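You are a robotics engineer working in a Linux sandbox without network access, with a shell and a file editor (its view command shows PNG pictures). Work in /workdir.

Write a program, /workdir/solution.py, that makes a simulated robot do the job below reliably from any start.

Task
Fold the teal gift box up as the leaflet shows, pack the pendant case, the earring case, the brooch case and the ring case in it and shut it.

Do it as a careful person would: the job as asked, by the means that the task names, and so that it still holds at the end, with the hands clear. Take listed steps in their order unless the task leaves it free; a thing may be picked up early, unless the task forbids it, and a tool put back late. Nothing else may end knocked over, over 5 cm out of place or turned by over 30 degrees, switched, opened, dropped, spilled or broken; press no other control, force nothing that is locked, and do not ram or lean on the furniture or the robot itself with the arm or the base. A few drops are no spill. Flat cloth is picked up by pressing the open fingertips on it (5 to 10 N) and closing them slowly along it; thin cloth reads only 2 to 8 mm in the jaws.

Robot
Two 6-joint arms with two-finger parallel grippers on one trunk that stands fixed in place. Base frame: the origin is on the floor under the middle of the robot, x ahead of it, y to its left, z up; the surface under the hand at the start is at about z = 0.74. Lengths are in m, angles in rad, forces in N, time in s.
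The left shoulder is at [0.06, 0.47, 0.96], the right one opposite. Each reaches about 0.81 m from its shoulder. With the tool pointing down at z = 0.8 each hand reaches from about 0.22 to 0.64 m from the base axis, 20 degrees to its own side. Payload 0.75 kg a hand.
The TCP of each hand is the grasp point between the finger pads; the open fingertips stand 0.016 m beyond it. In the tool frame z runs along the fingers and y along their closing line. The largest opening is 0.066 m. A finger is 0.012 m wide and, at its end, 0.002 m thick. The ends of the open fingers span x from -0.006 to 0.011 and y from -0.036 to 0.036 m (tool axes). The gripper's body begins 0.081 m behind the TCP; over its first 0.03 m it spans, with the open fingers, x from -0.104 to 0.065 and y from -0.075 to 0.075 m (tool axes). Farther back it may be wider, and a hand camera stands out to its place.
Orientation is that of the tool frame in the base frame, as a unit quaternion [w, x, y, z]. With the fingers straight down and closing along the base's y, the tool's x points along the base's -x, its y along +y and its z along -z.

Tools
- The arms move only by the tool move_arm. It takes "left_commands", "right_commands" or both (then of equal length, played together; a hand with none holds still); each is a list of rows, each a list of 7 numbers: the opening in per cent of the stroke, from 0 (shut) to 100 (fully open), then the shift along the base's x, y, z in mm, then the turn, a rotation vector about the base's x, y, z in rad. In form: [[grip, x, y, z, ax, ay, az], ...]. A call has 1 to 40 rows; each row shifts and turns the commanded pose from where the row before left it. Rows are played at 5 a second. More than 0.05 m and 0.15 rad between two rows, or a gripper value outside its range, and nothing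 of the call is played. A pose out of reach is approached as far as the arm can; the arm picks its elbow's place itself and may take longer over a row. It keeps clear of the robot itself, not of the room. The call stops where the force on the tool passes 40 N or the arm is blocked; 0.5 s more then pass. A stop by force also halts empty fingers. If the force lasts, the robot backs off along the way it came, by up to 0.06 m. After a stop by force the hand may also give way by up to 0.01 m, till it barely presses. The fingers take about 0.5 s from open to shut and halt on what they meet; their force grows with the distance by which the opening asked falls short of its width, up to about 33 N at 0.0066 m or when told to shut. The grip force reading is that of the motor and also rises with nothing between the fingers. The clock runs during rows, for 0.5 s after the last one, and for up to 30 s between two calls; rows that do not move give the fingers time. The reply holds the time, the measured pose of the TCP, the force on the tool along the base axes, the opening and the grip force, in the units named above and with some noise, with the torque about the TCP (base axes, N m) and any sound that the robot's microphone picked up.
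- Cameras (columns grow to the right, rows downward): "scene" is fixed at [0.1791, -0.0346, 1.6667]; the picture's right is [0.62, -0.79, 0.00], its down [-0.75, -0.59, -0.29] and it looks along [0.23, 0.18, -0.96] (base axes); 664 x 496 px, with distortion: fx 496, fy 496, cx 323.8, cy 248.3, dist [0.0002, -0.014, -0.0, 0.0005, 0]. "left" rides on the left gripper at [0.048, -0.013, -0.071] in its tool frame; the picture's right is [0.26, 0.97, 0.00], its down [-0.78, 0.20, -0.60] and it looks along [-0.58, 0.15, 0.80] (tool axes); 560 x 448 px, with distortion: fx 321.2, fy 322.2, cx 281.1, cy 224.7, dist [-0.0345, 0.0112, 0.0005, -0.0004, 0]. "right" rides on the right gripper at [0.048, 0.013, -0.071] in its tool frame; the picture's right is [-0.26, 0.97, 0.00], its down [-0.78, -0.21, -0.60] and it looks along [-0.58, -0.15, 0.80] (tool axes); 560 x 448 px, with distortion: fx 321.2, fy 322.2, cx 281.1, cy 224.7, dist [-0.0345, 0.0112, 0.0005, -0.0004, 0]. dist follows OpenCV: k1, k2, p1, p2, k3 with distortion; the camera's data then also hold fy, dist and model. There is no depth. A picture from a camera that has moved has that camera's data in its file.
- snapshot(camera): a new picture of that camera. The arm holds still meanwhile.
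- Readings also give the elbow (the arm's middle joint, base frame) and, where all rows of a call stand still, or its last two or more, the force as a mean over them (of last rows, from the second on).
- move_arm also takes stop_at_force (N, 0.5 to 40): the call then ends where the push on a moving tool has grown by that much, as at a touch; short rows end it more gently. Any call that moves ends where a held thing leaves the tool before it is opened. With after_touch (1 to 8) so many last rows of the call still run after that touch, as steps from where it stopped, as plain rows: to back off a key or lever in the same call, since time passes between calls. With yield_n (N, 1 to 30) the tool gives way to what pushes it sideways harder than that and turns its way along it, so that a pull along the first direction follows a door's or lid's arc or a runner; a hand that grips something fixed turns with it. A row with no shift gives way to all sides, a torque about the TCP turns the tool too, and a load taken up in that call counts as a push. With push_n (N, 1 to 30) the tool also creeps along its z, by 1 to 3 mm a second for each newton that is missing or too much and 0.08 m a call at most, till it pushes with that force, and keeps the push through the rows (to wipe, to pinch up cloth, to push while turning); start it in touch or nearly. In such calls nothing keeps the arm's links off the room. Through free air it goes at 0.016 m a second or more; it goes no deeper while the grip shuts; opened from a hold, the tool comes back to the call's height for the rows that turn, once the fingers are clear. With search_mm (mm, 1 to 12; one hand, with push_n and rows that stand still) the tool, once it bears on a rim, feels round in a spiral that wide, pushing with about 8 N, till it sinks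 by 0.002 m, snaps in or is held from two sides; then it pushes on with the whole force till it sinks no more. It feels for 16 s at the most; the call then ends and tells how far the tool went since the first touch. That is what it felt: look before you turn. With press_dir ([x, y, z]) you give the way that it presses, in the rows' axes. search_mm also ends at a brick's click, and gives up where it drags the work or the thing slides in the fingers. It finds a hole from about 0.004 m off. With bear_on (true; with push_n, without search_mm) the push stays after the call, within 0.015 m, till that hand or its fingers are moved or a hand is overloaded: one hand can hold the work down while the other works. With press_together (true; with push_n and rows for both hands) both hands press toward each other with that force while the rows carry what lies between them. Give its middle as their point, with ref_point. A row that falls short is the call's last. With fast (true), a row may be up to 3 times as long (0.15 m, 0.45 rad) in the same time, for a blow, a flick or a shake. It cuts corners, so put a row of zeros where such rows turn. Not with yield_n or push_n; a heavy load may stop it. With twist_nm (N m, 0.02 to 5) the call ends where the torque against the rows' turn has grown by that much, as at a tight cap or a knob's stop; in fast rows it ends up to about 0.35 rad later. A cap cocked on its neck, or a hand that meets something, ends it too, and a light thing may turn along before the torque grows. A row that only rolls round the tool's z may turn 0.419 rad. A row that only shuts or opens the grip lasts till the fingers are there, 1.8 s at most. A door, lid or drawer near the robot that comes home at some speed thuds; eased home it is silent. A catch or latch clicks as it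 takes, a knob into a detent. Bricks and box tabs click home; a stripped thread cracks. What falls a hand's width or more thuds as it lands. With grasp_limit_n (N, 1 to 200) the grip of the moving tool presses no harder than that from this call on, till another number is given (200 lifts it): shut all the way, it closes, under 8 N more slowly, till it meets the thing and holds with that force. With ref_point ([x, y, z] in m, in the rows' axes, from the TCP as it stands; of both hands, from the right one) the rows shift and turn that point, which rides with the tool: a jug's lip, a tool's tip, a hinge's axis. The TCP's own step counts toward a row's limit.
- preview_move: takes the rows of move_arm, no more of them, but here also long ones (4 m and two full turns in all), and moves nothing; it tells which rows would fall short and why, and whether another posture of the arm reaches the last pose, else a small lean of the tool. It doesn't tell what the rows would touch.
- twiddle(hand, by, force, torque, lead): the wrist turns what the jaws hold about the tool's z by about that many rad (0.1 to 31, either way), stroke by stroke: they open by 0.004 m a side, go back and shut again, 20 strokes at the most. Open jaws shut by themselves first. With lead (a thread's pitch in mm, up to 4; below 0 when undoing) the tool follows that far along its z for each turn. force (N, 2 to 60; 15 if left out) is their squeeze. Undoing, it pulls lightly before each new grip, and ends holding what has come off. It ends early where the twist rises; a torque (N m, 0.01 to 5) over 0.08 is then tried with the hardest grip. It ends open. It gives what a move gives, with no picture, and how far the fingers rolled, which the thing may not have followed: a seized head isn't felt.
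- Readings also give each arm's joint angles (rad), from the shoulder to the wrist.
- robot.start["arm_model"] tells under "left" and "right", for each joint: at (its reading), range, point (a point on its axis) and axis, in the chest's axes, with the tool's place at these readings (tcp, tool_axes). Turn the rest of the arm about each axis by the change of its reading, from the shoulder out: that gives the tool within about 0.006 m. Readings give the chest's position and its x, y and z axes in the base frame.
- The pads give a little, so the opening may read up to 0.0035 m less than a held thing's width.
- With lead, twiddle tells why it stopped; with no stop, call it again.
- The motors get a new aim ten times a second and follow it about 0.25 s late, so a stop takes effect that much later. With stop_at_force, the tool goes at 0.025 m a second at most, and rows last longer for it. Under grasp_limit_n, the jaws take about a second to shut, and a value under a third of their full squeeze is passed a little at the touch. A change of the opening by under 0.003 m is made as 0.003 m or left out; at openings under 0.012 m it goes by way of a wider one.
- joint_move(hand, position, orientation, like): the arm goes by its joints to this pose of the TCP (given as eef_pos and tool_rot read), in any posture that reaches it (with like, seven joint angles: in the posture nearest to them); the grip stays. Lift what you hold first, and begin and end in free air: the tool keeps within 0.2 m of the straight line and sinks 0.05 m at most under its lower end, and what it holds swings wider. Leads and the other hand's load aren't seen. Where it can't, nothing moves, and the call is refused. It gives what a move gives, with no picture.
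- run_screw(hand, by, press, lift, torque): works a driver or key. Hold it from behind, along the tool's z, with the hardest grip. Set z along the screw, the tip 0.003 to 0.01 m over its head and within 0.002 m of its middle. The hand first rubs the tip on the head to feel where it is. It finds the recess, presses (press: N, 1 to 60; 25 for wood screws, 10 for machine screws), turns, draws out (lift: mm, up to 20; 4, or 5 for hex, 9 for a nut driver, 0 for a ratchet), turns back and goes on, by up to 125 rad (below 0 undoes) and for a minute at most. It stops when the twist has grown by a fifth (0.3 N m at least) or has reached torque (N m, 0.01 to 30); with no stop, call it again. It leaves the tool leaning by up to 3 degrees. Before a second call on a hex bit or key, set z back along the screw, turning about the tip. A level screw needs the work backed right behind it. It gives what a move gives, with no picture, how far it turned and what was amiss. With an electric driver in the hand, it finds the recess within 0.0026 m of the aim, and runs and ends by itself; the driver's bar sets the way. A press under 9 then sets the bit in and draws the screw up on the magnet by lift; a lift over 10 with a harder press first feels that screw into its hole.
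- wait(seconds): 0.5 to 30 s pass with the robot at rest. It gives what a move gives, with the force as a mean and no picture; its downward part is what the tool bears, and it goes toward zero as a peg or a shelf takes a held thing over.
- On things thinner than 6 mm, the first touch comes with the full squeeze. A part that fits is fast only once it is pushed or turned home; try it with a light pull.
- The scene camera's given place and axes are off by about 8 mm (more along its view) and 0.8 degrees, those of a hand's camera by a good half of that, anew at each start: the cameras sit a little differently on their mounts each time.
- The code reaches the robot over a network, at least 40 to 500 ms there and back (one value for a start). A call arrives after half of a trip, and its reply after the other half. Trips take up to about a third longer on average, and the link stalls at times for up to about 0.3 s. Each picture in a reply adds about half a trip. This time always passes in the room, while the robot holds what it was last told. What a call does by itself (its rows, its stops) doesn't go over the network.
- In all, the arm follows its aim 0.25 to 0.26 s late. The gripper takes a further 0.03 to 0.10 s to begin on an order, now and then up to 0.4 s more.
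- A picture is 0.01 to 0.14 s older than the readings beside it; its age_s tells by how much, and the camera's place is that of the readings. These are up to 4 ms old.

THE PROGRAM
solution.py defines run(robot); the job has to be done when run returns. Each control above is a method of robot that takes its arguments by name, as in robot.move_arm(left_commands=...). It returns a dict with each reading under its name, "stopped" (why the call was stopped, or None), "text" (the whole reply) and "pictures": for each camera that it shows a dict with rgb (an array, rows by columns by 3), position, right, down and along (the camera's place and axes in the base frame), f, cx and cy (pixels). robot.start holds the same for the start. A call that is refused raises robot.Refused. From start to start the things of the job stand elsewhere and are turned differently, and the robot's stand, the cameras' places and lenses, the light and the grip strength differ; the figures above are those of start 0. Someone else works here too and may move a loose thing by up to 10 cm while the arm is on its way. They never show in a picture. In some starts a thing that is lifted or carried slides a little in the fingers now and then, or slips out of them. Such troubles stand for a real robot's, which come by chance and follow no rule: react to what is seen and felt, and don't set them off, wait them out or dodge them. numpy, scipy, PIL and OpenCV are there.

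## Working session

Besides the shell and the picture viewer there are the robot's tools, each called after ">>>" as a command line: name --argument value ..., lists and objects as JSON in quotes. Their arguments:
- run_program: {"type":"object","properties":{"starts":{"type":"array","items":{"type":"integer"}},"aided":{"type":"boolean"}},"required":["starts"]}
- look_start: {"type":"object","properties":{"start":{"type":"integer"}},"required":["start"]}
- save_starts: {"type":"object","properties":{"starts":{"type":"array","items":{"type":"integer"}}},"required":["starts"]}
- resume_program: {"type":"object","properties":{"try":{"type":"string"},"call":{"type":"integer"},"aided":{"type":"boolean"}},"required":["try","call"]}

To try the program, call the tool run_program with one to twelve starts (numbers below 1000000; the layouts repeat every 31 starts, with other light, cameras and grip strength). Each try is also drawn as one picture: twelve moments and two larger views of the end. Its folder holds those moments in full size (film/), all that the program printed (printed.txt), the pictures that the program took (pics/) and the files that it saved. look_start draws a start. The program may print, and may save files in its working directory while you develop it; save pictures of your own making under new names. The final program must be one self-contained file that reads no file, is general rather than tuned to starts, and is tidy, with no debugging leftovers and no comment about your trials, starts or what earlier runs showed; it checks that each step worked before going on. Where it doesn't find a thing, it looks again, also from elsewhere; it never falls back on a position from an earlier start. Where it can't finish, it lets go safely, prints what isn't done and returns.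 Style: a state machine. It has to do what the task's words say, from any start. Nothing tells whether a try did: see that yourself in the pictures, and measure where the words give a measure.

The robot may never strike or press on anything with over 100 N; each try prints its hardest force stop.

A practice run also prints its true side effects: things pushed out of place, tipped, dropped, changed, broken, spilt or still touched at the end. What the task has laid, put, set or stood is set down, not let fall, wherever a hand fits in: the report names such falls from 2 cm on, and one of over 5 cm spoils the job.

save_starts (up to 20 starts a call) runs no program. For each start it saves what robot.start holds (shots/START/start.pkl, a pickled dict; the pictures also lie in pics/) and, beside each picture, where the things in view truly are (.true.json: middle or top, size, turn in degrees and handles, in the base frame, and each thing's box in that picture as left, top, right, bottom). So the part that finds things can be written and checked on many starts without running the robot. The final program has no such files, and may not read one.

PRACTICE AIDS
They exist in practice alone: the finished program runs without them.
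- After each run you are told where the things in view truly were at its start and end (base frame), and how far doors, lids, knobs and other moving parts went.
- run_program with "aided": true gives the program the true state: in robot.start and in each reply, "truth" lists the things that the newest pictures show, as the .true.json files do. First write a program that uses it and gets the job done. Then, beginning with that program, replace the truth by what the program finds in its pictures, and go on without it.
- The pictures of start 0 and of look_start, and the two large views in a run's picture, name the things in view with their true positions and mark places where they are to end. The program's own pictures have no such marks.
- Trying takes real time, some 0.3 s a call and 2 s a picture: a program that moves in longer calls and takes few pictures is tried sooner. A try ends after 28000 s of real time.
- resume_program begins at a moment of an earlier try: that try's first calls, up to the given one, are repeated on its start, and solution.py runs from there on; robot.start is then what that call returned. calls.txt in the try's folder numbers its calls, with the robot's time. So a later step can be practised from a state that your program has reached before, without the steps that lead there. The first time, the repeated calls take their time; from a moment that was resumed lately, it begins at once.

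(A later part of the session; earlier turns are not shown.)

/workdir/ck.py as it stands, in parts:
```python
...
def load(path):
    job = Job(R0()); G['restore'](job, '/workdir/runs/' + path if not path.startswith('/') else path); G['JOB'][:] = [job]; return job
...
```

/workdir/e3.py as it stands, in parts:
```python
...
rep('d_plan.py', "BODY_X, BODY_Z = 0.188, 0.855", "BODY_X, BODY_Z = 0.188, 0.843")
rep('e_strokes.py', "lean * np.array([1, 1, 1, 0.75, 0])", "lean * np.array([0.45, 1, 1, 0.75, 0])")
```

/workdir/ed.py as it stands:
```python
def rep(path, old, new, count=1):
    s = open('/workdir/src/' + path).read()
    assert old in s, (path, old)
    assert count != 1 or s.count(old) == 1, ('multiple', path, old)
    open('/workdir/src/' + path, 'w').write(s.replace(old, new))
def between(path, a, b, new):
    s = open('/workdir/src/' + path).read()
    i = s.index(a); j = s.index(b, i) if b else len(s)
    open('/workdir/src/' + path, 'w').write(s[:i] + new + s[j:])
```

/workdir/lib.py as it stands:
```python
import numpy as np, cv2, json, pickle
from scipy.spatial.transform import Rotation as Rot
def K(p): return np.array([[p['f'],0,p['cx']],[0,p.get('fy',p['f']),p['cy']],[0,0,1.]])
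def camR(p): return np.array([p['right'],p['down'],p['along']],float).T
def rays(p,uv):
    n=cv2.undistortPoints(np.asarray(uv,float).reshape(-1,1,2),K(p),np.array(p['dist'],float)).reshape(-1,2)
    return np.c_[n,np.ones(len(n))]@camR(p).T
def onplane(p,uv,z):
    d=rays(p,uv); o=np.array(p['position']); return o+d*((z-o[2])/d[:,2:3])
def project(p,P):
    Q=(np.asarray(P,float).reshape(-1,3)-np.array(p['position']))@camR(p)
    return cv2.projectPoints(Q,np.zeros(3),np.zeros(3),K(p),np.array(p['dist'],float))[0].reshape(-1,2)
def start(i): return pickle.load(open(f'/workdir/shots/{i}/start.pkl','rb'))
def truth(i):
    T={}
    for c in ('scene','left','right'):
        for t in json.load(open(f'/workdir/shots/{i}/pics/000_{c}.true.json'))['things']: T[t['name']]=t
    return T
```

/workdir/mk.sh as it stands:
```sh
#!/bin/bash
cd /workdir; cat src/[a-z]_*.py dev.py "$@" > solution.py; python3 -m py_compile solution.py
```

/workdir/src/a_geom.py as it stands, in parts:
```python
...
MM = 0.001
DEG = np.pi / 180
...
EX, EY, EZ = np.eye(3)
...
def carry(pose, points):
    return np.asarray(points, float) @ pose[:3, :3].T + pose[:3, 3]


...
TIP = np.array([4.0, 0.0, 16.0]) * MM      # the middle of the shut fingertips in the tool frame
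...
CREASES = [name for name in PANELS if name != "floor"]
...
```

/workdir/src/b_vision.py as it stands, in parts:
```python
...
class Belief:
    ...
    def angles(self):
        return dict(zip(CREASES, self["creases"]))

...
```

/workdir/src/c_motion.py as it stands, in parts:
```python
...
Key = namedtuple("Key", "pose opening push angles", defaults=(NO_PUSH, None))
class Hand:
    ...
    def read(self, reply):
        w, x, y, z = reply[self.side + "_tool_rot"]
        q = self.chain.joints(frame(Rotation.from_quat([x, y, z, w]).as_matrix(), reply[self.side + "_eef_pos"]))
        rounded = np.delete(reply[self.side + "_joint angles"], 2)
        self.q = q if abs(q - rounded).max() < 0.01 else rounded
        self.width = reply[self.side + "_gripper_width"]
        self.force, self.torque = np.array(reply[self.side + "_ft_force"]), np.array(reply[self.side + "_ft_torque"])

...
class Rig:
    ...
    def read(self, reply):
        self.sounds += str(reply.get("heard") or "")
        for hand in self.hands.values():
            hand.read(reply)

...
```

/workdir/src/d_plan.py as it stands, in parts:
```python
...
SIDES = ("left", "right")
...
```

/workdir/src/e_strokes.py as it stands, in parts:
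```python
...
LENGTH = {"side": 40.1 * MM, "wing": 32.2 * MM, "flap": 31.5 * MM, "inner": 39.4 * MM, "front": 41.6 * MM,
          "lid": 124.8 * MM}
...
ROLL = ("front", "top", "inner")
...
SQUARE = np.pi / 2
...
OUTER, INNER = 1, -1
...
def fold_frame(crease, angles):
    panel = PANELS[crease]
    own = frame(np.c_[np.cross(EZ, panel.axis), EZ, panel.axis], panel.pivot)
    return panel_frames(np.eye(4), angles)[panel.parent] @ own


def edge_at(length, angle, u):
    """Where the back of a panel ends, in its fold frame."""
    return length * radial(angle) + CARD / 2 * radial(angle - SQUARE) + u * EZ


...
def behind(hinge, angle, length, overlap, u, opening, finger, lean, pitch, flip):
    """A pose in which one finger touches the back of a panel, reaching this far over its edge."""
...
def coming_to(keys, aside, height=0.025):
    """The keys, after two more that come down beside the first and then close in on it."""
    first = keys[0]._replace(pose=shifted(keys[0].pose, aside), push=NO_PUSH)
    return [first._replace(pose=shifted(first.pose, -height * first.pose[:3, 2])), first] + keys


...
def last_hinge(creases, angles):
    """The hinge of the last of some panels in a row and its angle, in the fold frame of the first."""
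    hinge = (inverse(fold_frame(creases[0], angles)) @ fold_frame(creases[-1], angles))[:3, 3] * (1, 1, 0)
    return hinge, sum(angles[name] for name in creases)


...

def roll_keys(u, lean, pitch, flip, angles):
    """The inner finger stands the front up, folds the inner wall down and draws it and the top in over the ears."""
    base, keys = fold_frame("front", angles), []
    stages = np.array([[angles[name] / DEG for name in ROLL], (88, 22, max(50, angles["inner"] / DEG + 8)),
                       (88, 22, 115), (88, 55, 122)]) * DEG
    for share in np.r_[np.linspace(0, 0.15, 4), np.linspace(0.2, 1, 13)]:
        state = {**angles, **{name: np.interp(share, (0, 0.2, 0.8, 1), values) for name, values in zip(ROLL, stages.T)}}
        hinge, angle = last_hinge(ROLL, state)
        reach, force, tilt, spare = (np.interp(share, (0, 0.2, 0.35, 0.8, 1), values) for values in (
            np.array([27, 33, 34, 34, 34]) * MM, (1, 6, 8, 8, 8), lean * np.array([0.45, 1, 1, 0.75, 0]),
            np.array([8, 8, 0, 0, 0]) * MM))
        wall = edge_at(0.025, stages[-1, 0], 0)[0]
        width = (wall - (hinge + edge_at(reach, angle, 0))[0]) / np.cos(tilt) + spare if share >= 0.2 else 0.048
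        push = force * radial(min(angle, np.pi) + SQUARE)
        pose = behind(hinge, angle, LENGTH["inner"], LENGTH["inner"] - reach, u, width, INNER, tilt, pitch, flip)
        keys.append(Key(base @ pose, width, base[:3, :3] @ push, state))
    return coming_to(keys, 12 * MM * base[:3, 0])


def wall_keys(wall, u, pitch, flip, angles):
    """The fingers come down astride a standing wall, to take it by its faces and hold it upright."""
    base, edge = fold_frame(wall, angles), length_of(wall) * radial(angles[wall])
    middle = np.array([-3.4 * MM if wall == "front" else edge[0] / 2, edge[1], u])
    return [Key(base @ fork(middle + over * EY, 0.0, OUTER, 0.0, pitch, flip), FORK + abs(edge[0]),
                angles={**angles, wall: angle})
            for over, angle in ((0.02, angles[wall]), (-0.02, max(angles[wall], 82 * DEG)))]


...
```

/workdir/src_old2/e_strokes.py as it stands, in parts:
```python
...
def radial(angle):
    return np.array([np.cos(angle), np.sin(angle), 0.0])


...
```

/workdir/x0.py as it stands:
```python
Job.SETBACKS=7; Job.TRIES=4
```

```bash
cd /workdir; cat t54.py; python3 t54.py 080 2>&1 | cut -c1-250 | head -40
```

```text
import pickle, glob, numpy as np
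np.set_printoptions(precision=2, suppress=True, linewidth=200)
for d in sorted(glob.glob('runs/077_*') + glob.glob('runs/070_*')):
    try: calls = pickle.load(open(d + '/calls.pkl', 'rb'))
    except Exception: continue
    for i, (n, name, kw, r) in enumerate(calls):
        if r.get('stopped') and 'force on the tool' in r['stopped']:
            side = 'right' if '(right hand)' in r['stopped'] else 'left'
            prev = [c for c in calls[:i] if side + '_ft_force' in c[3]][-1][3]
            print(d[5:], n, side, {k[0]: len(v) for k, v in kw.items() if hasattr(v, '__len__')}, r['stopped'][11:17], r['stopped'].split('stop)')[1][:28], np.delete(prev[side + '_joint angles'], 2), prev[side + '_ft_force'])
    for i, (n, name, kw, r) in enumerate(calls[:120]):
        if name == 'move_arm' and len(kw.get('left_commands', [])) == 16 == len(kw.get('right_commands', [])) and not r.get('stopped'):
            for side in ('left', 'right'):
                if np.abs(np.array(kw[side + '_commands'])[:, 1:4]).sum() < 40 and r[side + '_joint angles'][3] < 0.95: print('     ok', d[5:], n, side, np.delete(r[side + '_joint angles'], 2), r[side + '_ft_force'])
070_start15 319 left {'l': 40, 'r': 40} row 15 ; the commanded pose is now  [ 1.29  0.74  1.46 -0.65  1.06  0.83] [-4.9, 2.6, 9.2]
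070_start26 400 left {'l': 18} row 18 ; the commanded pose is now  [ 0.49  1.02  0.92 -0.04  1.21 -1.94] [4.4, -3.0, 21.1]
070_start31 61 left {'l': 15} row 15 ; the commanded pose is now  [ 0.88  0.58  1.68 -0.01  0.93  0.83] [1.3, -1.2, 1.5]
     ok 070_start35 52 right [ 1.25  1.09  0.82 -0.14  0.9   1.96] [-0.1, -2.4, 15.5]
     ok 070_start36 74 right [ 1.12  1.13  0.91  0.53  0.4  -2.2 ] [2.4, -0.7, 13.8]
070_start7 202 left {'l': 1} row 1  ; the commanded pose is now  [ 0.95  0.41  2.17 -0.14  0.53 -0.85] [-8.9, 7.1, 26.5]
070_start7 211 left {'l': 15} row 14 ; the commanded pose is now  [ 0.96  0.35  2.14 -0.15  0.6  -0.84] [1.2, -0.3, 1.2]
070_start7 223 left {'l': 15} row 15 ; the commanded pose is now  [ 0.92  0.36  2.11 -0.08  0.66  2.2 ] [1.3, -0.1, 1.8]
077_start10 379 left {'l': 40, 'r': 40} row 14 ; the commanded pose is now  [ 1.11  0.48  1.97 -0.92  0.61  0.68] [-2.3, -0.5, 3.7]
077_start11 374 left {'l': 39, 'r': 39} row 16 ; the commanded pose is now  [ 1.14  0.49  2.06 -1.27  0.48  0.79] [-3.4, 6.1, 16.5]
077_start13 61 right {'l': 16, 'r': 16} row 15 ; the commanded pose is now  [1.19 1.   1.01 0.07 0.74 1.49] [-0.4, -2.0, 16.4]
077_start13 417 left {'l': 1} row 1  ; the commanded pose is now  [0.58 0.56 1.8  0.74 0.87 1.08] [-1.3, 2.4, 31.8]
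077_start16 486 right {'r': 2} row 2   (hand on the other arm); th [ 1.21  0.64  1.65 -1.4   0.66  1.99] [-6.3, -32.5, 18.8]
077_start17 402 left {'l': 40, 'r': 40} row 15 ; the commanded pose is now  [ 0.39  0.33  2.41  1.82  0.58 -0.33] [-6.2, 4.1, 5.1]
077_start17 442 left {'l': 40, 'r': 40} row 17 ; the commanded pose is now  [ 0.31  0.32  2.44  1.88  0.57 -0.36] [-5.3, 3.3, 5.8]
077_start19 453 left {'r': 1} row 1  ; the commanded pose is now  [ 1.08  0.33  2.49 -1.84  0.66  2.65] [3.1, 2.1, 33.5]
     ok 077_start19 55 right [ 1.22  1.1   0.94  0.09  0.34 -0.14] [-0.9, -2.6, 12.8]
077_start20 344 left {'r': 1} row 1  ; the commanded pose is now  [0.42 0.37 2.48 2.22 0.57 0.41] [6.7, -4.5, 33.1]
077_start20 406 right {'r': 38} row 38  (hand on the other arm); th [ 0.83  1.    0.85  0.7   0.92 -2.87] [4.7, 5.1, -2.4]
077_start21 61 right {'l': 16, 'r': 16} row 15 ; the commanded pose is now  [ 1.09  0.93  1.18  0.    0.65 -1.58] [-2.0, -4.6, 15.3]
077_start21 265 left {'l': 1} row 1  ; the commanded pose is now  [ 0.98  0.51  1.96 -0.03  0.67  2.53] [2.4, -3.0, 24.2]
077_start23 389 left {'l': 40, 'r': 40} row 15 ; the commanded pose is now  [ 1.18  0.52  1.91 -0.95  0.61  0.28] [0.7, 0.6, 7.3]
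077_start23 417 right {'r': 40, 'l': 40} row 20 ; the commanded pose is now  [ 1.25  0.82  1.31 -0.75  0.74  0.16] [-4.9, -0.4, 8.1]
077_start24 378 left {'r': 1} row 1  ; the commanded pose is now  [ 1.16  0.47  2.19 -1.69  0.6   0.84] [0.5, -1.0, 34.0]
```

```bash
cd /workdir; cat > t54.py <<'E'
import pickle, glob, sys, numpy as np
np.set_printoptions(precision=2, suppress=True, linewidth=200)
for d in sorted(glob.glob('runs/%s_*' % sys.argv[1])):
    try: calls = pickle.load(open(d + '/calls.pkl', 'rb'))
    except Exception: continue
    L = open(d + '/log.txt').read().split('\n')
    for i, (n, name, kw, r) in enumerate(calls):
        if r.get('stopped') and ('force on the tool' in r['stopped'] or 'blocked' in r['stopped']):
            side = 'right' if '(right hand)' in r['stopped'] else 'left'
            prev = [c for c in calls[:i] if side + '_ft_force' in c[3]][-1][3]
            plan = [l for l in L if ' PLAN ' in l and int(l.split()[0]) < n][-1:]
            print(d[5:].replace('_start', '/'), n, side[0], {k[0]: len(v) for k, v in kw.items() if hasattr(v, '__len__')}, r['stopped'][11:17], r['stopped'].split('stop)')[-1][:26].replace('; the commanded pose is no', ''), prev[side + '_ft_force'], ' '.join(plan[0].split('[')[0].split()[3:]) if plan else '')
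E
python3 t54.py 080; cat > t65.py <<'E'
from ck import *
np.set_printoptions(precision=2)
calls=pickle.load(open('runs/%s/calls.pkl'%sys.argv[1],'rb'))
for n,name,kw,r in calls:
    if int(sys.argv[2])<=n<=int(sys.argv[3]) and 'left_eef_pos' in r:
        print(n,name[:5],{k[0]:len(v) for k,v in kw.items() if 'comm' in k},*[(np.round(np.array(r[s+'_eef_pos'])*1000).astype(int).tolist(),np.delete(r[s+'_joint angles'],2).round(2).tolist(),np.round(r[s+'_ft_force']).astype(int).tolist()) for s in SIDES],(r.get('stopped') or '')[11:17])
E
python3 t65.py 080_start21 282 291
```

```text
080/11 286 l {'l': 2} row 2   [1.7, 2.8, 5.9] fold the inner wall down right 0.18
080/11 288 l {'l': 15} row 8   [0.0, 0.5, -1.2] fold the inner wall down right 0.18
080/11 318 r {'r': 14, 'l': 14} row 14  [1.0, 1.8, 1.9] fold the inner wall down right 0.10
080/16 392 r {'r': 10} row 3   [-13.0, -27.3, 21.5] fold the inner wall down left 0.11
080/16 441 l {'l': 16, 'r': 16} row 12  [2.1, -0.3, 1.4] fold the inner wall down left 0.12
080/20 296 r {'r': 2} row 2   [-1.7, -9.8, 8.3] fold the inner wall down left 0.16
080/20 300 r {'r': 14} row 7   [-3.5, -11.7, 5.5] fold the inner wall down left 0.16
080/20 339 l {'l': 40, 'r': 40} row 10  [-4.5, 6.3, 18.6] fold the inner wall down left 0.12
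080/20 480 l {'l': 1} row 1   [7.6, -6.0, 26.9] lift the right wing left 0.16
080/21 286 r {'r': 2} row 2   [1.0, -4.3, 3.0] fold the inner wall down left 0.18
080/21 346 l {'l': 15, 'r': 15} row 9   [0.7, 0.2, 2.0] fold the inner wall down left 0.09
080/21 428 r {'r': 40, 'l': 40} row 13  [-6.8, -12.6, 19.8] fold the inner wall down right 0.21
080/23 276 r {'r': 2} row 2   [-1.3, -6.8, 6.3] fold the inner wall down left 0.13
080/23 289 r {'l': 1} row 1   [-3.5, -8.6, 30.8] fold the inner wall down left 0.13
080/23 436 l {'l': 10} row 2   [-9.6, 22.5, 29.1] fold the inner wall down right 0.20
080/25 401 l {'l': 15} row 15  [3.6, -2.7, 21.2] lift the right wing left 0.09
080/27 336 l {'l': 1} row 1   [2.0, 0.8, 21.2] lift the left wing left 0.40
080/27 428 r {'l': 2} row 2   [-2.1, -1.7, 15.0] fold the left wing up left 0.29
080/29 410 r {'r': 10} row 10  [-7.4, -16.9, 20.3] fold the inner wall down left 0.18
282 move_ {'r': 6} ([370, 191, 767], [0.48, 0.6, 1.88, 0.79, 0.82, 1.04], [-1, -1, 6]) ([365, 38, 775], [1.03, 0.96, 0.99, -0.0, 1.02, -1.63], [0, 1, 2]) 
283 move_ {'r': 1} ([370, 191, 767], [0.48, 0.6, 1.88, 0.79, 0.82, 1.04], [-1, -1, 5]) ([365, 38, 775], [1.03, 0.96, 0.99, 0.0, 1.02, -1.63], [-2, -4, 0]) 
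284 move_ {'r': 3} ([370, 191, 767], [0.48, 0.6, 1.88, 0.79, 0.82, 1.04], [-1, 0, 4]) ([364, 34, 827], [1.03, 0.86, 1.0, -0.0, 1.11, -1.63], [5, 8, -2]) 
285 move_ {'r': 24} ([370, 192, 768], [0.48, 0.6, 1.88, 0.79, 0.83, 1.04], [-1, 2, 8]) ([315, 72, 830], [1.28, 0.71, 1.49, -1.04, 0.54, 1.51], [1, -4, 3]) 
286 move_ {'r': 2} ([380, 206, 766], [0.44, 0.6, 1.88, 0.76, 0.83, 1.04], [0, 1, 1]) ([330, 83, 828], [1.26, 0.76, 1.42, -1.06, 0.53, 1.52], [0, -1, 0]) row 2 
287 joint {} ([380, 207, 766], [0.44, 0.6, 1.88, 0.76, 0.83, 1.04], [1, 2, -1]) ([331, 84, 828], [1.26, 0.76, 1.42, -1.06, 0.52, 1.52], [0, 3, 3]) 
288 move_ {'r': 1} ([380, 207, 766], [0.44, 0.6, 1.88, 0.76, 0.83, 1.03], [0, 0, 0]) ([331, 83, 827], [1.26, 0.76, 1.42, -1.05, 0.52, 1.52], [2, 4, -2]) 
289 move_ {'r': 1} ([380, 206, 766], [0.44, 0.6, 1.88, 0.77, 0.83, 1.03], [0, 0, 0]) ([330, 82, 826], [1.26, 0.76, 1.43, -1.07, 0.53, 1.53], [3, 6, -3]) 
290 move_ {'r': 1} ([380, 206, 766], [0.44, 0.6, 1.88, 0.77, 0.83, 1.03], [1, 0, -1]) ([330, 81, 826], [1.26, 0.76, 1.43, -1.06, 0.53, 1.52], [0, -3, 0]) 
291 move_ {'r': 14} ([382, 210, 766], [0.43, 0.6, 1.88, 0.76, 0.83, 1.03], [2, 4, 0]) ([325, 84, 793], [1.26, 0.82, 1.41, -1.1, 0.51, 1.56], [1, -3, 18]) 
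```

```bash
cd /workdir; cp -r src src_old3; python3 - <<'E'
from ed import *
between('e_strokes.py','def roll_keys','def wall_keys','''def roll_keys(u, lean, pitch, flip, angles):
    """The inner finger stands the front up, folds the inner wall down and draws it and the top in over the ears.

    The outer finger stays well off till it is below the wall top, and backs the front from then on.
    """
    base, keys, inner = fold_frame("front", angles), [], angles["inner"] / DEG
    # The three creases; the fingertip's distance from the last, its force and its share of the lean; the spare opening.
    stages = np.array([[angles[name] / DEG for name in ROLL] + [24, 1, 0.45, 0], (88, 20, inner + 8, 25, 5, 1, 17),
                       (88, 22, max(72, inner + 12), 27, 8, 1, 12), (88, 22, max(80, inner + 14), 28, 8, 1, 0),
                       (88, 22, 115, 30, 9, 0.75, 0), (88, 55, 122, 32, 9, 0, 0)]) * (DEG, DEG, DEG, MM, 1, lean, MM)
    rows = [row for a, b, count in zip(stages, stages[1:], (4, 2, 2, 5, 4)) for row in np.linspace(a, b, count + 1)[:-1]]
    for i, (*bends, reach, force, tilt, spare) in enumerate(rows + [stages[-1]]):
        state = {**angles, **dict(zip(ROLL, bends))}
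        hinge, angle = last_hinge(ROLL, state)
        wall = edge_at(0.025, stages[-1, 0], 0)[0]
        width = (wall - (hinge + edge_at(reach, angle, 0))[0]) / np.cos(tilt) + spare if i >= 4 else 0.048
        push = force * radial(min(angle, np.pi) + SQUARE)
        pose = behind(hinge, angle, LENGTH["inner"], LENGTH["inner"] - reach, u, width, INNER, tilt, pitch, flip)
        keys.append(Key(base @ pose, width, base[:3, :3] @ push, state))
    return coming_to(keys, 14 * MM * base[:3, 0])


''')
E
./mk.sh x0.py; cat > t66.py <<'E'
from ck import *
A={k:0.0 for k in CREASES}; A.update({k:v*DEG for k,v in zip(ROLL,(31,12,46))})
for k in roll_keys(0,32*DEG,0,1,A):
    tips=carry(k.pose,[TIP+s*k.opening/2*EY for s in (1,-1)])*1000
    print([round(k.angles[c]/DEG) for c in ROLL], tips[:,1:].round().tolist(), round(k.opening*1000), k.push[1:])
E
python3 t66.py; cat x1.py
```

```text
[31, 12, 46] [[-179.0, 63.0], [-132.0, 75.0]] 48 [0. 0.]
[31, 12, 46] [[-173.0, 39.0], [-126.0, 51.0]] 48 [0. 0.]
[31, 12, 46] [[-159.0, 39.0], [-112.0, 51.0]] 48 [1. 0.]
[45, 14, 48] [[-140.0, 44.0], [-94.0, 60.0]] 48 [ 1.9 -0.6]
[60, 16, 50] [[-121.0, 45.0], [-76.0, 64.0]] 48 [ 2.4 -1.7]
[74, 18, 52] [[-101.0, 41.0], [-59.0, 63.0]] 48 [ 2.4 -3.2]
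[88, 20, 54] [[-83.0, 32.0], [-43.0, 57.0]] 48 [ 1.5 -4.8]
[88, 21, 63] [[-81.0, 27.0], [-40.0, 53.0]] 48 [ 0.9 -6.4]
[88, 22, 72] [[-79.0, 23.0], [-39.0, 49.0]] 48 [ 0. -8.]
[88, 22, 76] [[-74.0, 24.0], [-38.0, 47.0]] 42 [ 0. -8.]
[88, 22, 80] [[-69.0, 25.0], [-38.0, 45.0]] 37 [ 0. -8.]
[88, 22, 87] [[-69.0, 23.0], [-38.0, 41.0]] 36 [ 0.  -8.2]
[88, 22, 94] [[-69.0, 21.0], [-39.0, 38.0]] 34 [ 0.  -8.4]
[88, 22, 101] [[-69.0, 19.0], [-40.0, 34.0]] 33 [ 0.  -8.6]
[88, 22, 108] [[-69.0, 18.0], [-41.0, 31.0]] 31 [ 0.  -8.8]
[88, 22, 115] [[-69.0, 16.0], [-43.0, 28.0]] 28 [ 0. -9.]
[88, 30, 117] [[-69.0, 16.0], [-46.0, 23.0]] 24 [ 0. -9.]
[88, 38, 118] [[-69.0, 15.0], [-49.0, 20.0]] 20 [ 0. -9.]
[88, 47, 120] [[-69.0, 15.0], [-54.0, 16.0]] 15 [ 0. -9.]
[88, 55, 122] [[-69.0, 14.0], [-58.0, 14.0]] 11 [ 0. -9.]
Job.SETBACKS=1; Job.TRIES=3
RESUME='/workdir/runs/077_start21/ck_48.pkl'
SPLIT=('side up',)
STOP=lambda job: job.tries.total() > 0
_st = st
def st(rig, side, tag=''):
    _st(rig, side, tag)
    if tag.startswith('h'): _st(rig, OTHER[side], '   holder')
```

```bash
cd /workdir; wc -l src/*.py; ls; ls runs | tail -20
```

```text
   349 src/a_geom.py
   454 src/b_vision.py
   293 src/c_motion.py
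   330 src/d_plan.py
   261 src/e_strokes.py
   262 src/f_acts.py
   434 src/g_steps.py
   155 src/h_job.py
  2538 total
L
LG
LL
PO
__pycache__
a.txt
an_fric.py
b.txt
calib_arm.py
calib_shape.py
ck.py
dev.py
dev0.py
dev1.py
dry.py
e1.py
e10.py
e11.py
e12.py
e13.py
e14.py
e15.py
e16.py
e17.py
e18.py
e19.py
e2.py
e20.py
e21.py
e22.py
e3.py
e4.py
e5.py
e6.py
e7.py
e8.py
e9.py
ed.py
ex.py
kin.py
lay.py
lib.py
m.jpg
m0.jpg
mk.sh
mont.py
pics
po.py
po0.txt
po0_old.txt
po1.txt
po1_old.txt
po_all.txt
pp.py
runs
shots
solution.py
src
src_old1
src_old2
src_old3
start0
sw.py
t.py
t1.py
t10.py
t11.py
t12.py
t13.py
t14.py
t15.py
t16.py
t17.py
t18.py
t2.py
t3.py
t30.py
t31.py
t32.py
t33.py
t34.py
t35.py
t36.py
t37.py
t38.py
t39.py
t4.py
t40.py
t41.py
t42.py
t43.py
t5.py
t50.py
t51.py
t52.py
t53.py
t54.py
t6.py
t60.py
t61.py
t62.py
t63.py
t64.py
t65.py
t66.py
t7.py
t8.py
t9.py
tr.py
tv.py
v
x0.py
x1.py
x2.py
x3.py
077_start19
077_start20
077_start21
077_start22
077_start23
077_start24
078_start16
079_start21
080_start10
080_start11
080_start16
080_start18
080_start19
080_start20
080_start21
080_start22
080_start23
080_start25
080_start27
080_start29
```

```bash
cd /workdir; cat src/g_steps.py
```

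```text
# ---------------------------------------------------------------- folding

HOLD = 15.0                                # how hard the other hand bears on the blank, in N
# How hard a lifting hand bears down, pinches, and pushes toward the hinge, in N.
LIFT_PRESS, LIFT_SQUEEZE, LIFT_THRUST = 22.0, 10.0, 6.0
PITCHES = degrees(0, -15, 15, -30, 30, cost=0.006)
DWELL = 4.0                                # how long a crease is kept bent for it to take its set, in s
CREASED = 30 * DEG                         # the inner wall's crease has been broken if it rests at more than this
# For each kind of panel: how far it is bent, and the least angle at which it has to rest afterwards.
BENDS = {"side": (149, 75), "ear": (152, 72), "front": (80, 25), "wing": (163, 86), "flap": (112, 52), "back": (91, 18)}


def set_after(angle):
    """The angle that a crease springs back to after it was bent this far."""
    return 0.6 * angle - 4 * DEG


def holding(strokes, xs, ys, z=3, wall=None):
    """The holds on a grid of spots (in mm) that stay clear of the card while these strokes fold it."""
    return holds_on(product(xs, ys, [z]), [key.angles for key in strokes[0].keys], wall) if strokes else []


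def holding_sides(strokes, angles):
    """Such holds on the side walls, which an arm reaches from farther off than the floor."""
    holds = []
    for wall in standing_walls(angles)[:2] if strokes else ():
        card = np.concatenate([card_points(key.angles, set(PANELS) - {wall}) for key in strokes[0].keys])
        clamps = choices(partial(clamp_keys, wall), angles, [wall], u=millimetres(0, -25, 25, -49, 49),
                         lean=degrees(0, 10, best=-10), pitch=degrees(0, -22, 22, -42, 42, cost=0.001), flip=FLIPS)
        holds += [hold for hold in clamps if clearance(hold.poses[0], hold.keys[0].opening, card, card) > 4 * MM]
    return holds


def expect(belief, **angles):
    for name, angle in angles.items():
        belief.guess(name, angle, 8 * DEG)


def lifting(crease, angles):
    flat = [name for name in PANELS if angles.get(name, 0.0) < 7 * DEG]
    shift = 35 if kind_of(crease) == "side" else 15
    strokes = choices(partial(lift_keys, crease), angles, flat, u=millimetres(0, -shift, shift),
                      pitch=degrees(0, -15, 15, -30, 30, cost=0.01), flip=FLIPS)
    return Task(f"lift the {crease}", [crease], strokes, [], lift)


def level(rig, side, stroke):
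    """Rock the standing hand till its weight is just passing to the outer finger. Returns the keys with that tilt."""
    hand, flip = rig.hands[side], stroke.make.args[-1]
    tilt, step, bore = 0.0, 1.2 * DEG, set()
    while step > 0.4 * DEG and abs(tilt) < 5 * DEG:
        rig.bear(side, LIFT_PRESS)
        finger = INNER if flip * rig.pose(side)[:3, 0] @ hand.torque > 0.05 else OUTER
        bore.add(finger)
        step /= len(bore)
        tilt += finger * step
        keys = stroke.make(rig.belief.angles(), tilt - 0.15 * DEG)
        follow(rig, side, pushing(keys[2:3], hand.push), 0.025)
    return keys


def lift(rig, plan):
    side, hand, crease = plan.side, rig.hands[plan.side], plan.task.creases[0]
    make_way(rig, side, rig.belief.box() @ plan.stroke.poses[0])
    keys = reach_for(rig, side, plan.stroke)
    follow(rig, side, keys[1:2])
    rig.settle(side)
    follow(rig, side, keys[2:3] + pushing(keys[2:3], -0.8 * LIFT_PRESS * EZ), 0.025)
    keys = level(rig, side, plan.stroke)
    rig.bear(side, LIFT_PRESS)
    follow(rig, side, pushing(keys[3:4], hand.push), 0.025)
    if rig.grip(side, 0.0, grasp_limit_n=LIFT_SQUEEZE) > keys[3].opening - 0.012:
        push = np.clip(hand.push[2], -LIFT_PRESS - 6, -LIFT_PRESS + 1) * EZ - LIFT_THRUST * fold_frame(crease, {})[:3, 0]
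        follow(rig, side, pushing(shut_on(keys[3:-2]), push), 0.03)
    rig.grip(side, hand.width + 3.5 * MM, grasp_limit_n=200)
    follow(rig, side, keys[-2:], 0.04)
    rig.belief.disturb(6 * MM)
    expect(rig.belief, **{crease: 15 * DEG})


def sweeping(creases, angles):
    crease, kind = creases[0], kind_of(creases[0])
    shift, away = 30 if kind in ("side", "front") else 15, np.sign(PANELS[crease].axis[1])
    strokes = choices(partial(sweep_keys, creases, BENDS[kind][0] * DEG), angles, creases,
                      u=millimetres(0, -shift, shift), lean=degrees(22, 32, best=28), pitch=PITCHES, flip=FLIPS)
    spots = {"side": (away * np.array([58, 25]), (0, -42, 42, -85, 85)), "front": ((0, -40, 40), (0, 40)),
             "wing": (away * np.array([50, 10]), (150, 180, 210)), "flap": ((0, -30, 30), (120, 140))}[kind]
    holds = holding(strokes, *spots) + (holding_sides(strokes, angles) if kind == "front" else [])
    return Task(f"fold the {crease} up", list(creases[::2]), strokes, [holds], sweep)


def sweep(rig, plan):
    side, crease = plan.side, plan.task.creases[0]
    press(rig, OTHER[side], plan.holds[0], HOLD)
    keys = reach_for(rig, side, plan.stroke)
    rest = set_after(keys[-1].angles[crease])
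    follow(rig, side, [keys[1]._replace(pose=shifted(keys[1].pose, 5 * MM * EZ))])
    rig.settle(side)
    follow_held(rig, side, keys[1:], 0.04)
    rig.wait(DWELL)
    follow_held(rig, side, pushing([key for key in keys[:1:-1] if key.angles[crease] > rest - 15 * DEG], NO_PUSH), 0.06)
    rig.back_off(side, 0.045)
    unpress(rig, OTHER[side])
    expect(rig.belief, **{crease: rest})
    for name in borne_by([crease]):
        rig.belief.loosen(name, 5 * DEG)


def twisting(ear, angles):
    strokes = choices(partial(ear_keys, ear, BENDS["ear"][0] * DEG), angles, [ear, PANELS[ear].parent],
                      pitch=degrees(0, -15, 15), flip=FLIPS)
    holds = holding(strokes, (0, -62, 62), (-135, -88, 0, 88, 130)) + holding_sides(strokes, angles)
    return Task(f"fold the {ear} in", [ear], strokes, [holds], partial(bend, 12.0, HOLD, DWELL))


def righting(wall, angles):
    strokes = choices(partial(wall_keys, wall), angles, [wall], u=millimetres(0, -20, 20),
                      pitch=degrees(0, -25, 25, -45, 45), flip=FLIPS)
    return Task(f"stand the {wall} upright", [wall], strokes, [], partial(bend, 18.0, 0.0, DWELL))


def crimping(angles):
    strokes = choices(crimp_keys, angles, ROLL, u=millimetres(0, -30, 30), pitch=PITCHES, flip=FLIPS)
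    return Task("crease the inner wall", ["inner", "front"], strokes, [], partial(bend, 200.0, 0.0, DWELL))


def raising(angles):
    wings = ["left wing", "right wing"]
    strokes = choices(back_keys, angles, wings, wing=dict.fromkeys(wings, 0.0), along=millimetres(155, 170, best=170),
                      lean=degrees(0, 15), share={0.3: 0.05, 0.5: 0.0}, flip=FLIPS)
    holds = holding(strokes, (0, -45, 45), [-28]) + holding(strokes, (0, -55, 55), RIM[1:2], RIM[2], "front")
    return Task("raise the back wall", ["back"], strokes, [holds], partial(bend, 8.0, 22.0, 0.5))


def bend(squeeze, force, dwell, rig, plan):
    """Take a panel by its faces, carry it through the stroke and back to where its crease will rest, and let go."""
    side, crease = plan.side, plan.task.creases[0]
    if plan.holds:
        press(rig, OTHER[side], plan.holds[0], force)
    else:
        make_way(rig, side, rig.belief.box() @ plan.stroke.poses[0])
    keys = reach_for(rig, side, plan.stroke)
    turning = np.argmax([key.angles[crease] for key in keys]) + 1
    follow(rig, side, keys[:2])
    if rig.grip(side, 0.0, grasp_limit_n=squeeze) > 7 * MM:
        raise Trouble(f"the fingers did not close on the {crease}")
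    follow(rig, side, shut_on(keys[2:turning]), 0.06)
    rig.wait(dwell)
    follow(rig, side, shut_on(keys[turning:]), 0.08)
    rig.grip(side, keys[0].opening, grasp_limit_n=200)
    rig.back_off(side, 0.04)
    if plan.holds:
        unpress(rig, OTHER[side])
    rig.belief.disturb(3 * MM)
    expect(rig.belief, **{name: keys[-1].angles[name] for name in plan.task.creases})


def rolling(angles):
    ears = ["left front ear", "right front ear"]
    strokes = choices(roll_keys, angles, [*ROLL, *ears], u=millimetres(0, -15, 15, -30, 30), lean=degrees(32, best=32),
                      pitch=PITCHES, flip=FLIPS)
    on_top = holds_on(product((-68, 68), [-60], [46.5]), [strokes[0].keys[-1].angles], "front") if strokes else []
    holds = holding(strokes, (0, -25, 25), [48]) + holding_sides(strokes, angles)
    return Task("fold the inner wall down", ["front", "inner"], strokes, [holds, on_top], roll)


def roll(rig, plan):
    """Roll the front over its ears, pinch it and latch it; if it does not latch, let it unroll gently."""
    side, other, belief = plan.side, OTHER[plan.side], rig.belief
    press(rig, other, plan.holds[0], 18.0)
    keys = reach_for(rig, side, plan.stroke)
    follow_held(rig, side, keys[1:7], 0.04)
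    follow_held(rig, side, keys[7:], 0.012)
    if pinch(rig, side) and latch(rig, side, plan.holds[1]):
        rig.grip(side, FORK)
        rig.back_off(side, 0.05)
        belief.lock_front()
    else:
        if not rig.holder:
            press(rig, other, plan.holds[0], 18.0, look=False)
        follow(rig, side, pushing(keys[::-1], NO_PUSH), 0.06)
        expect(belief, front=52 * DEG, top=25 * DEG, inner=68 * DEG)
    unpress(rig, other)
    belief.disturb(5 * MM)


def pinch(rig, side):
    """Squeeze the rolled wall flat; each time the fingers ease off they sink to a better hold. Returns if it is."""
    for _ in range(5):
        width = rig.grip(side, 0.0)
        if width < 10 * MM:
            return True
        rig.grip(side, width + 5 * MM)
    return False


def latch(rig, side, hold):
    """The other hand presses on the wall top while this one pinches by fits. Returns whether the tabs clicked home."""
    other, rig.sounds = OTHER[side], ""
    expect(rig.belief, front=SQUARE, top=58 * DEG, inner=122 * DEG)
    unpress(rig, other)
    press(rig, other, hold, 24.0, look=False)
    for force in (24, 24, 27, 27, 30, 30, 30):
        rig.bear(other, force)
        rig.grip(side, 13 * MM)
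        rig.grip(side, 0.0)
        if rig.sounds.count("click") >= 2:
            return True
    unpress(rig, other)
    return False


def step_for(crease, angles):
    """What has to be done next to a crease, as a maker of that task; None if it is folded."""
    kind, angle = kind_of(crease), angles[crease]
    creases = ROLL if kind == "front" else (crease,)
    raised = sum(angles[name] for name in creases)
    if kind == "front" and angles["inner"] > CREASED and raised > 65 * DEG:
        return None if is_latched(angles) else partial(rolling, angles)
    if angle >= BENDS[kind][1] * DEG:
        return partial(crimping, angles) if kind == "front" else None
    if kind == "side" and any(angles[ear] > 30 * DEG for ear in borne_by([crease])[1:]):
        return None if is_latched(angles) else partial(righting, crease, angles)
    if kind == "ear":
        return partial(twisting, crease, angles)
    if kind == "back":
        return partial(raising, angles)
    return partial(lifting, creases[-1], angles) if raised < 6 * DEG else partial(sweeping, creases, angles)


FOLDS = [("left side", "right side"), ("left front ear", "right front ear", "left back ear", "right back ear"),
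         ("front",), ("left wing", "right wing", "flap"), ("back",)]


def folding_steps(angles):
    """The steps that are open in the first stage of the folding that is not done."""
    for stage in FOLDS:
        steps = [step for step in (step_for(crease, angles) for crease in stage) if step]
        if steps:
            return steps
    return []


# ---------------------------------------------------------------- packing

def spot_cases(rig, picture, names, reach=0.14, least=0.8):
    """Look for cases near where they were last seen, and note where they are. Returns the names of those found."""
    belief, room, found = rig.belief, rig.room, []
    for name in names:
        last = place_of(belief.box() @ belief.packed[name]) if name in belief.packed else room.cases.get(name)
        place, score = find_case(belief, picture, name, *(((0.4, -0.05), 0.36) if last is None else (last, reach)))
        if score > (0.88 if last is None else least):
            period = SQUARE if CASES[name][0] == CASES[name][1] else np.pi
            place[2] -= 0 if last is None else period * np.round((place[2] - last[2]) / period)
            in_box = inverse(belief.box()) @ placed(place)
            belief.packed.pop(name, None)
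            if lies_inside(name, in_box):
                belief.packed[name] = in_box
            else:
                room.cases[name] = place
            found.append(name)
    room.measure()
    return found


def locate(rig, name):
    """Find a case, and note where the other loose ones lie."""
    loose = [other for other in CASES if other not in rig.belief.packed or other == name]
    if name in spot_cases(rig, overlook(rig), loose):
        return
    for near in (rig.room.cases.get(name, (0.42, -0.14)), rig.belief["place"]):
        for picture in views_of(rig, np.r_[near[:2], TABLE_Z], ("right", "left"), (0, 25)):
            rig.belief.packed.pop(name, None)
            rig.room.cases[name] = np.r_[near[:2], 0.0]
            if name in spot_cases(rig, picture, [name], 0.2):
                return
    raise Trouble(f"the {name} is not to be seen")


class Transfer(Stroke):
    """One way to pack a case: how the fingers come down round it, how they hold it, and where it goes."""

    def __init__(self, pick, grasp, slot, *how):
        super().__init__(partial(setting_keys, slot, grasp), *how)
        self.pick, self.grasp, self.slot = pick, grasp, slot


def free_slots(name, packed):
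    """The frames for a case in the free quarters of the box: near its middle, but clear of these points."""
    half, slots = CASES[name], []
    shifts = np.array(list(product((0, 4, 8, 12, 16), (0, 2, 4)))) * MM
    for quarter in product((-1, 1), repeat=2):
        spots = INSIDE_MIDDLE + quarter * (shifts + (half[0] + 7 * MM, 23.5 * MM))
        gaps = (abs(packed[:, :2] - spots[:, None]) - half).max(axis=2)
        beside = np.where(packed[:, 1] * quarter[1] > 0.01, gaps, np.inf).min(axis=1, initial=0.014)
        gaps = gaps.min(axis=1, initial=7 * MM)
        merit = np.where(abs(spots[:, 0]) + half[0] < INSIDE[0] - 7 * MM, gaps + beside - 0.2 * shifts.sum(axis=1), -1)
        if gaps[merit.argmax()] > 2 * MM:
            slots += [frame(turn(yaw * EZ), (*spots[merit.argmax()], 0))
                      for yaw in np.arange(0, 4, 1 if half[0] == half[1] else 2) * SQUARE]
    return slots


def packing(rig, name):
    belief, angles, case = rig.belief, rig.belief.angles(), placed(rig.room.cases[name])
    packed = np.reshape([case_points(other, at) for other, at in belief.packed.items()], (-1, 3))
    in_box, slots = np.r_[card_points(angles, CREASES), packed], free_slots(name, packed)
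    around = np.concatenate([carry(belief.box(), in_box)] + [
        case_points(other, placed(at)) for other, at in rig.room.cases.items() if other not in (name, *belief.packed)])
    strokes = []
    pitches, skews = degrees(0, -15, 15, -28, 28, -40, 40), degrees(0, -22, 22, cost=0.01)
    for axis, pitch, skew, flip in product((0, 1), pitches, skews, FLIPS):
        grasp = grasp_key(name, axis, pitch, flip)
        needed = grasp.opening / np.cos(skew) + 0.015 * abs(np.tan(skew))
        pick = Key(frame(turn(skew * EZ)) @ grasp.pose, min(needed + 7 * MM, STROKE))
        pose = case @ pick.pose
        sides = [side for side in SIDES if rig.hands[side].chain.room(rig.solve(side, pose)) > 0.1]
        if (sides and needed < STROKE and rig.room.hand_fits(hand_corners(pose, 0)[:8 * len(PALM)])
                and clearance(pose, pick.opening, around, around) > 0):
            strokes += [Transfer(pick, grasp, slot, angles, pitches[pitch] + skews[skew], sides) for slot in slots
                        if clearance(slot @ grasp.pose, grasp.opening, in_box, in_box) > -0.5 * MM]
    return Task(f"pack the {name}", [], strokes, [], partial(pack, name))


def pack(name, rig, plan):
    side, belief, before = plan.side, rig.belief, rig.room.cases[name]
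    pick, grasp = plan.stroke.pick, plan.stroke.grasp

    def over_case(height):
        return rig.within_reach(side, shifted(placed(rig.room.cases[name]) @ pick.pose, height * EZ))

    park(rig, OTHER[side])
    rig.travel(side, over_case(0.06), STROKE)
    if not spot_cases(rig, rig.picture(side), [name], 0.02, 0.42) or abs(rig.room.cases[name][2] - before[2]) > 0.3:
        raise Trouble(f"the {name} has moved")
    rig.move(side, Key(over_case(0.022), pick.opening))
    rig.settle(side)
    rig.move(side, over_case(0), speed=0.04)
    if abs(rig.grip(side, 0.0) - grasp.opening + 7.5 * MM) > 4.5 * MM:
        raise Trouble(f"the fingers missed the {name}")
    try:
        keys, belief.loaded = shut_on(plan.stroke.keys), side
        rig.travel(side, rig.within_reach(side, belief.box() @ keys[0].pose), margin=0.018)
        confirm(rig, side)
        follow(rig, side, keys[:1])
        rig.settle(side)
        follow(rig, side, keys[1:] + [keys[-1]._replace(push=-3 * EZ)], 0.04)
    except Trouble:
        if rig.hands[side].width > grasp.opening / 2:
            rig.travel(side, over_case(0), margin=0.018)
        raise
    finally:
        belief.loaded = None
    rig.move(side, Key(rig.aim(side), 0.0))
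    rig.grip(side, grasp.opening)
    follow(rig, side, plan.stroke.keys[::-1])
    belief.packed[name] = plan.stroke.slot
    check_packed(rig, side, list(CASES)[::-1] if len(belief.packed) == len(CASES) else [name])


def check_packed(rig, side, names):
    """See these cases in the box; one that does not show there counts as loose again."""
    belief = rig.belief
    while names:
        name = names[0]
        for picture in views_of(rig, (belief.box() @ belief.packed[name])[:3, 3], (side, OTHER[side]), (0, 25)):
            found = spot_cases(rig, picture, names, 0.03, 0.55) if take_in(belief, picture) is not None else []
            names = [other for other in names if other not in found]
            if name in found:
                break
        else:
            del belief.packed[names.pop(0)]


# ---------------------------------------------------------------- shutting

def shutting(angles):
    strokes = choices(lid_keys, angles, COVER, u=millimetres(0), lean=degrees(28, best=28), pitch=PITCHES, flip=FLIPS)
    fronts = choices(front_keys, angles, PANELS, u=millimetres(0), lean=degrees(38, 46, best=40), pitch=PITCHES,
                     flip=FLIPS)
    return Task("shut the lid", ["lid", "back", "flap"], strokes, [fronts], shut)


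def shut(rig, plan):
    """One hand brings the lid over; the other holds the box meanwhile, then folds the flap in behind the front wall."""
    belief, side, front, hold = rig.belief, plan.side, OTHER[plan.side], plan.holds[0]
    press(rig, front, hold, 22.0)
    keys = plan.stroke.make(belief.angles())
    rig.travel(side, belief.box() @ keys[0].pose, keys[0].opening)
    follow(rig, side, keys[1:-2])
    follow(rig, front, [Key(shifted(hold.poses[0], np.array(way) * MM), 0.0) for way in (0, (0, -8, 8), (0, -40, 35))])
    follow(rig, side, keys[-2:], 0.04)
    box, last = belief.box(), keys[-1]
    for name, angle, spread in (("back", SQUARE, 1), ("lid", last.angles["lid"], 4), ("flap", belief.angle("flap"), 4),
                                ("left back ear", SQUARE, 1), ("right back ear", SQUARE, 1)):
        belief.guess(name, angle, spread * DEG)
    belief.disturb(4 * MM)
    take_in(belief, rig.picture(front), searches=[(0.0, 0.0)])
    angles = belief.angles()
    back, lid, flap = (angles[name] for name in COVER)

    def on_flap(lid_angle, flap_angle):
        return tuck_keys([(back, lid_angle, flap_angle)], *hold.make.args, angles)[0]

    def on_lid(angle, down, forward):
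        key = lowered(last, angle + last.angles["lid"] - lid, np.array([0, -forward, -down]))
        return Key(box @ key.pose, key.opening, box[:3, :3] @ key.push)

    def together(key, angle, down):
        rig.move_both({front: on_box(rig, [key]), side: [on_lid(angle, down, key.push[1])]}, 0.025)

    key, out = on_flap(lid, flap), panel_frames(np.eye(4), angles)["flap"][:3, :3] @ -EZ
    follow(rig, front, [Key(shifted(key.pose, way), 0.0) for way in (0.012 * out - 0.02 * EY, 0.006 * out)], 0.06)
    rig.settle(front)
    for i, stage in enumerate(np.linspace((lid, flap), (lid + 3 * DEG, 118 * DEG), 6)):
        key = on_flap(*stage)
        together(key, *((lid, 4) if i < 2 else (lid - 1.5 * DEG, 0)))
    drop = carry(key.pose, TIP)[2] - 48 * MM
    key = key._replace(pose=shifted(key.pose, (0, -0.15 * drop, -drop)), push=key.push - 1.5 * EZ)
    together(key, lid + 0.4 * DEG * drop / MM - 2 * DEG, 0)
    together(key, 80 * DEG, 6)
    together(Key(shifted(key.pose, (0, -0.014, 0.003)), 0.0), 81 * DEG, 8)
    follow(rig, front, [Key(shifted(key.pose, (0, -0.05, 0.035)), 0.0)])
    rig.move(side, on_lid(88 * DEG, 12, 3), on_lid(93 * DEG, 15, 3), speed=0.02)
    rig.move(side, rig.aim(side), shifted(rig.aim(side), box[:3, :3] @ (0, 0.003, 0.008)), speed=0.02)
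    rig.back_off(side, 0.05)
    belief.disturb(4 * MM)
    expect(belief, back=88 * DEG, lid=93 * DEG, flap=87 * DEG)


def is_shut(angles):
    return angles["back"] > 80 * DEG and angles["back"] + angles["lid"] > 175 * DEG
```

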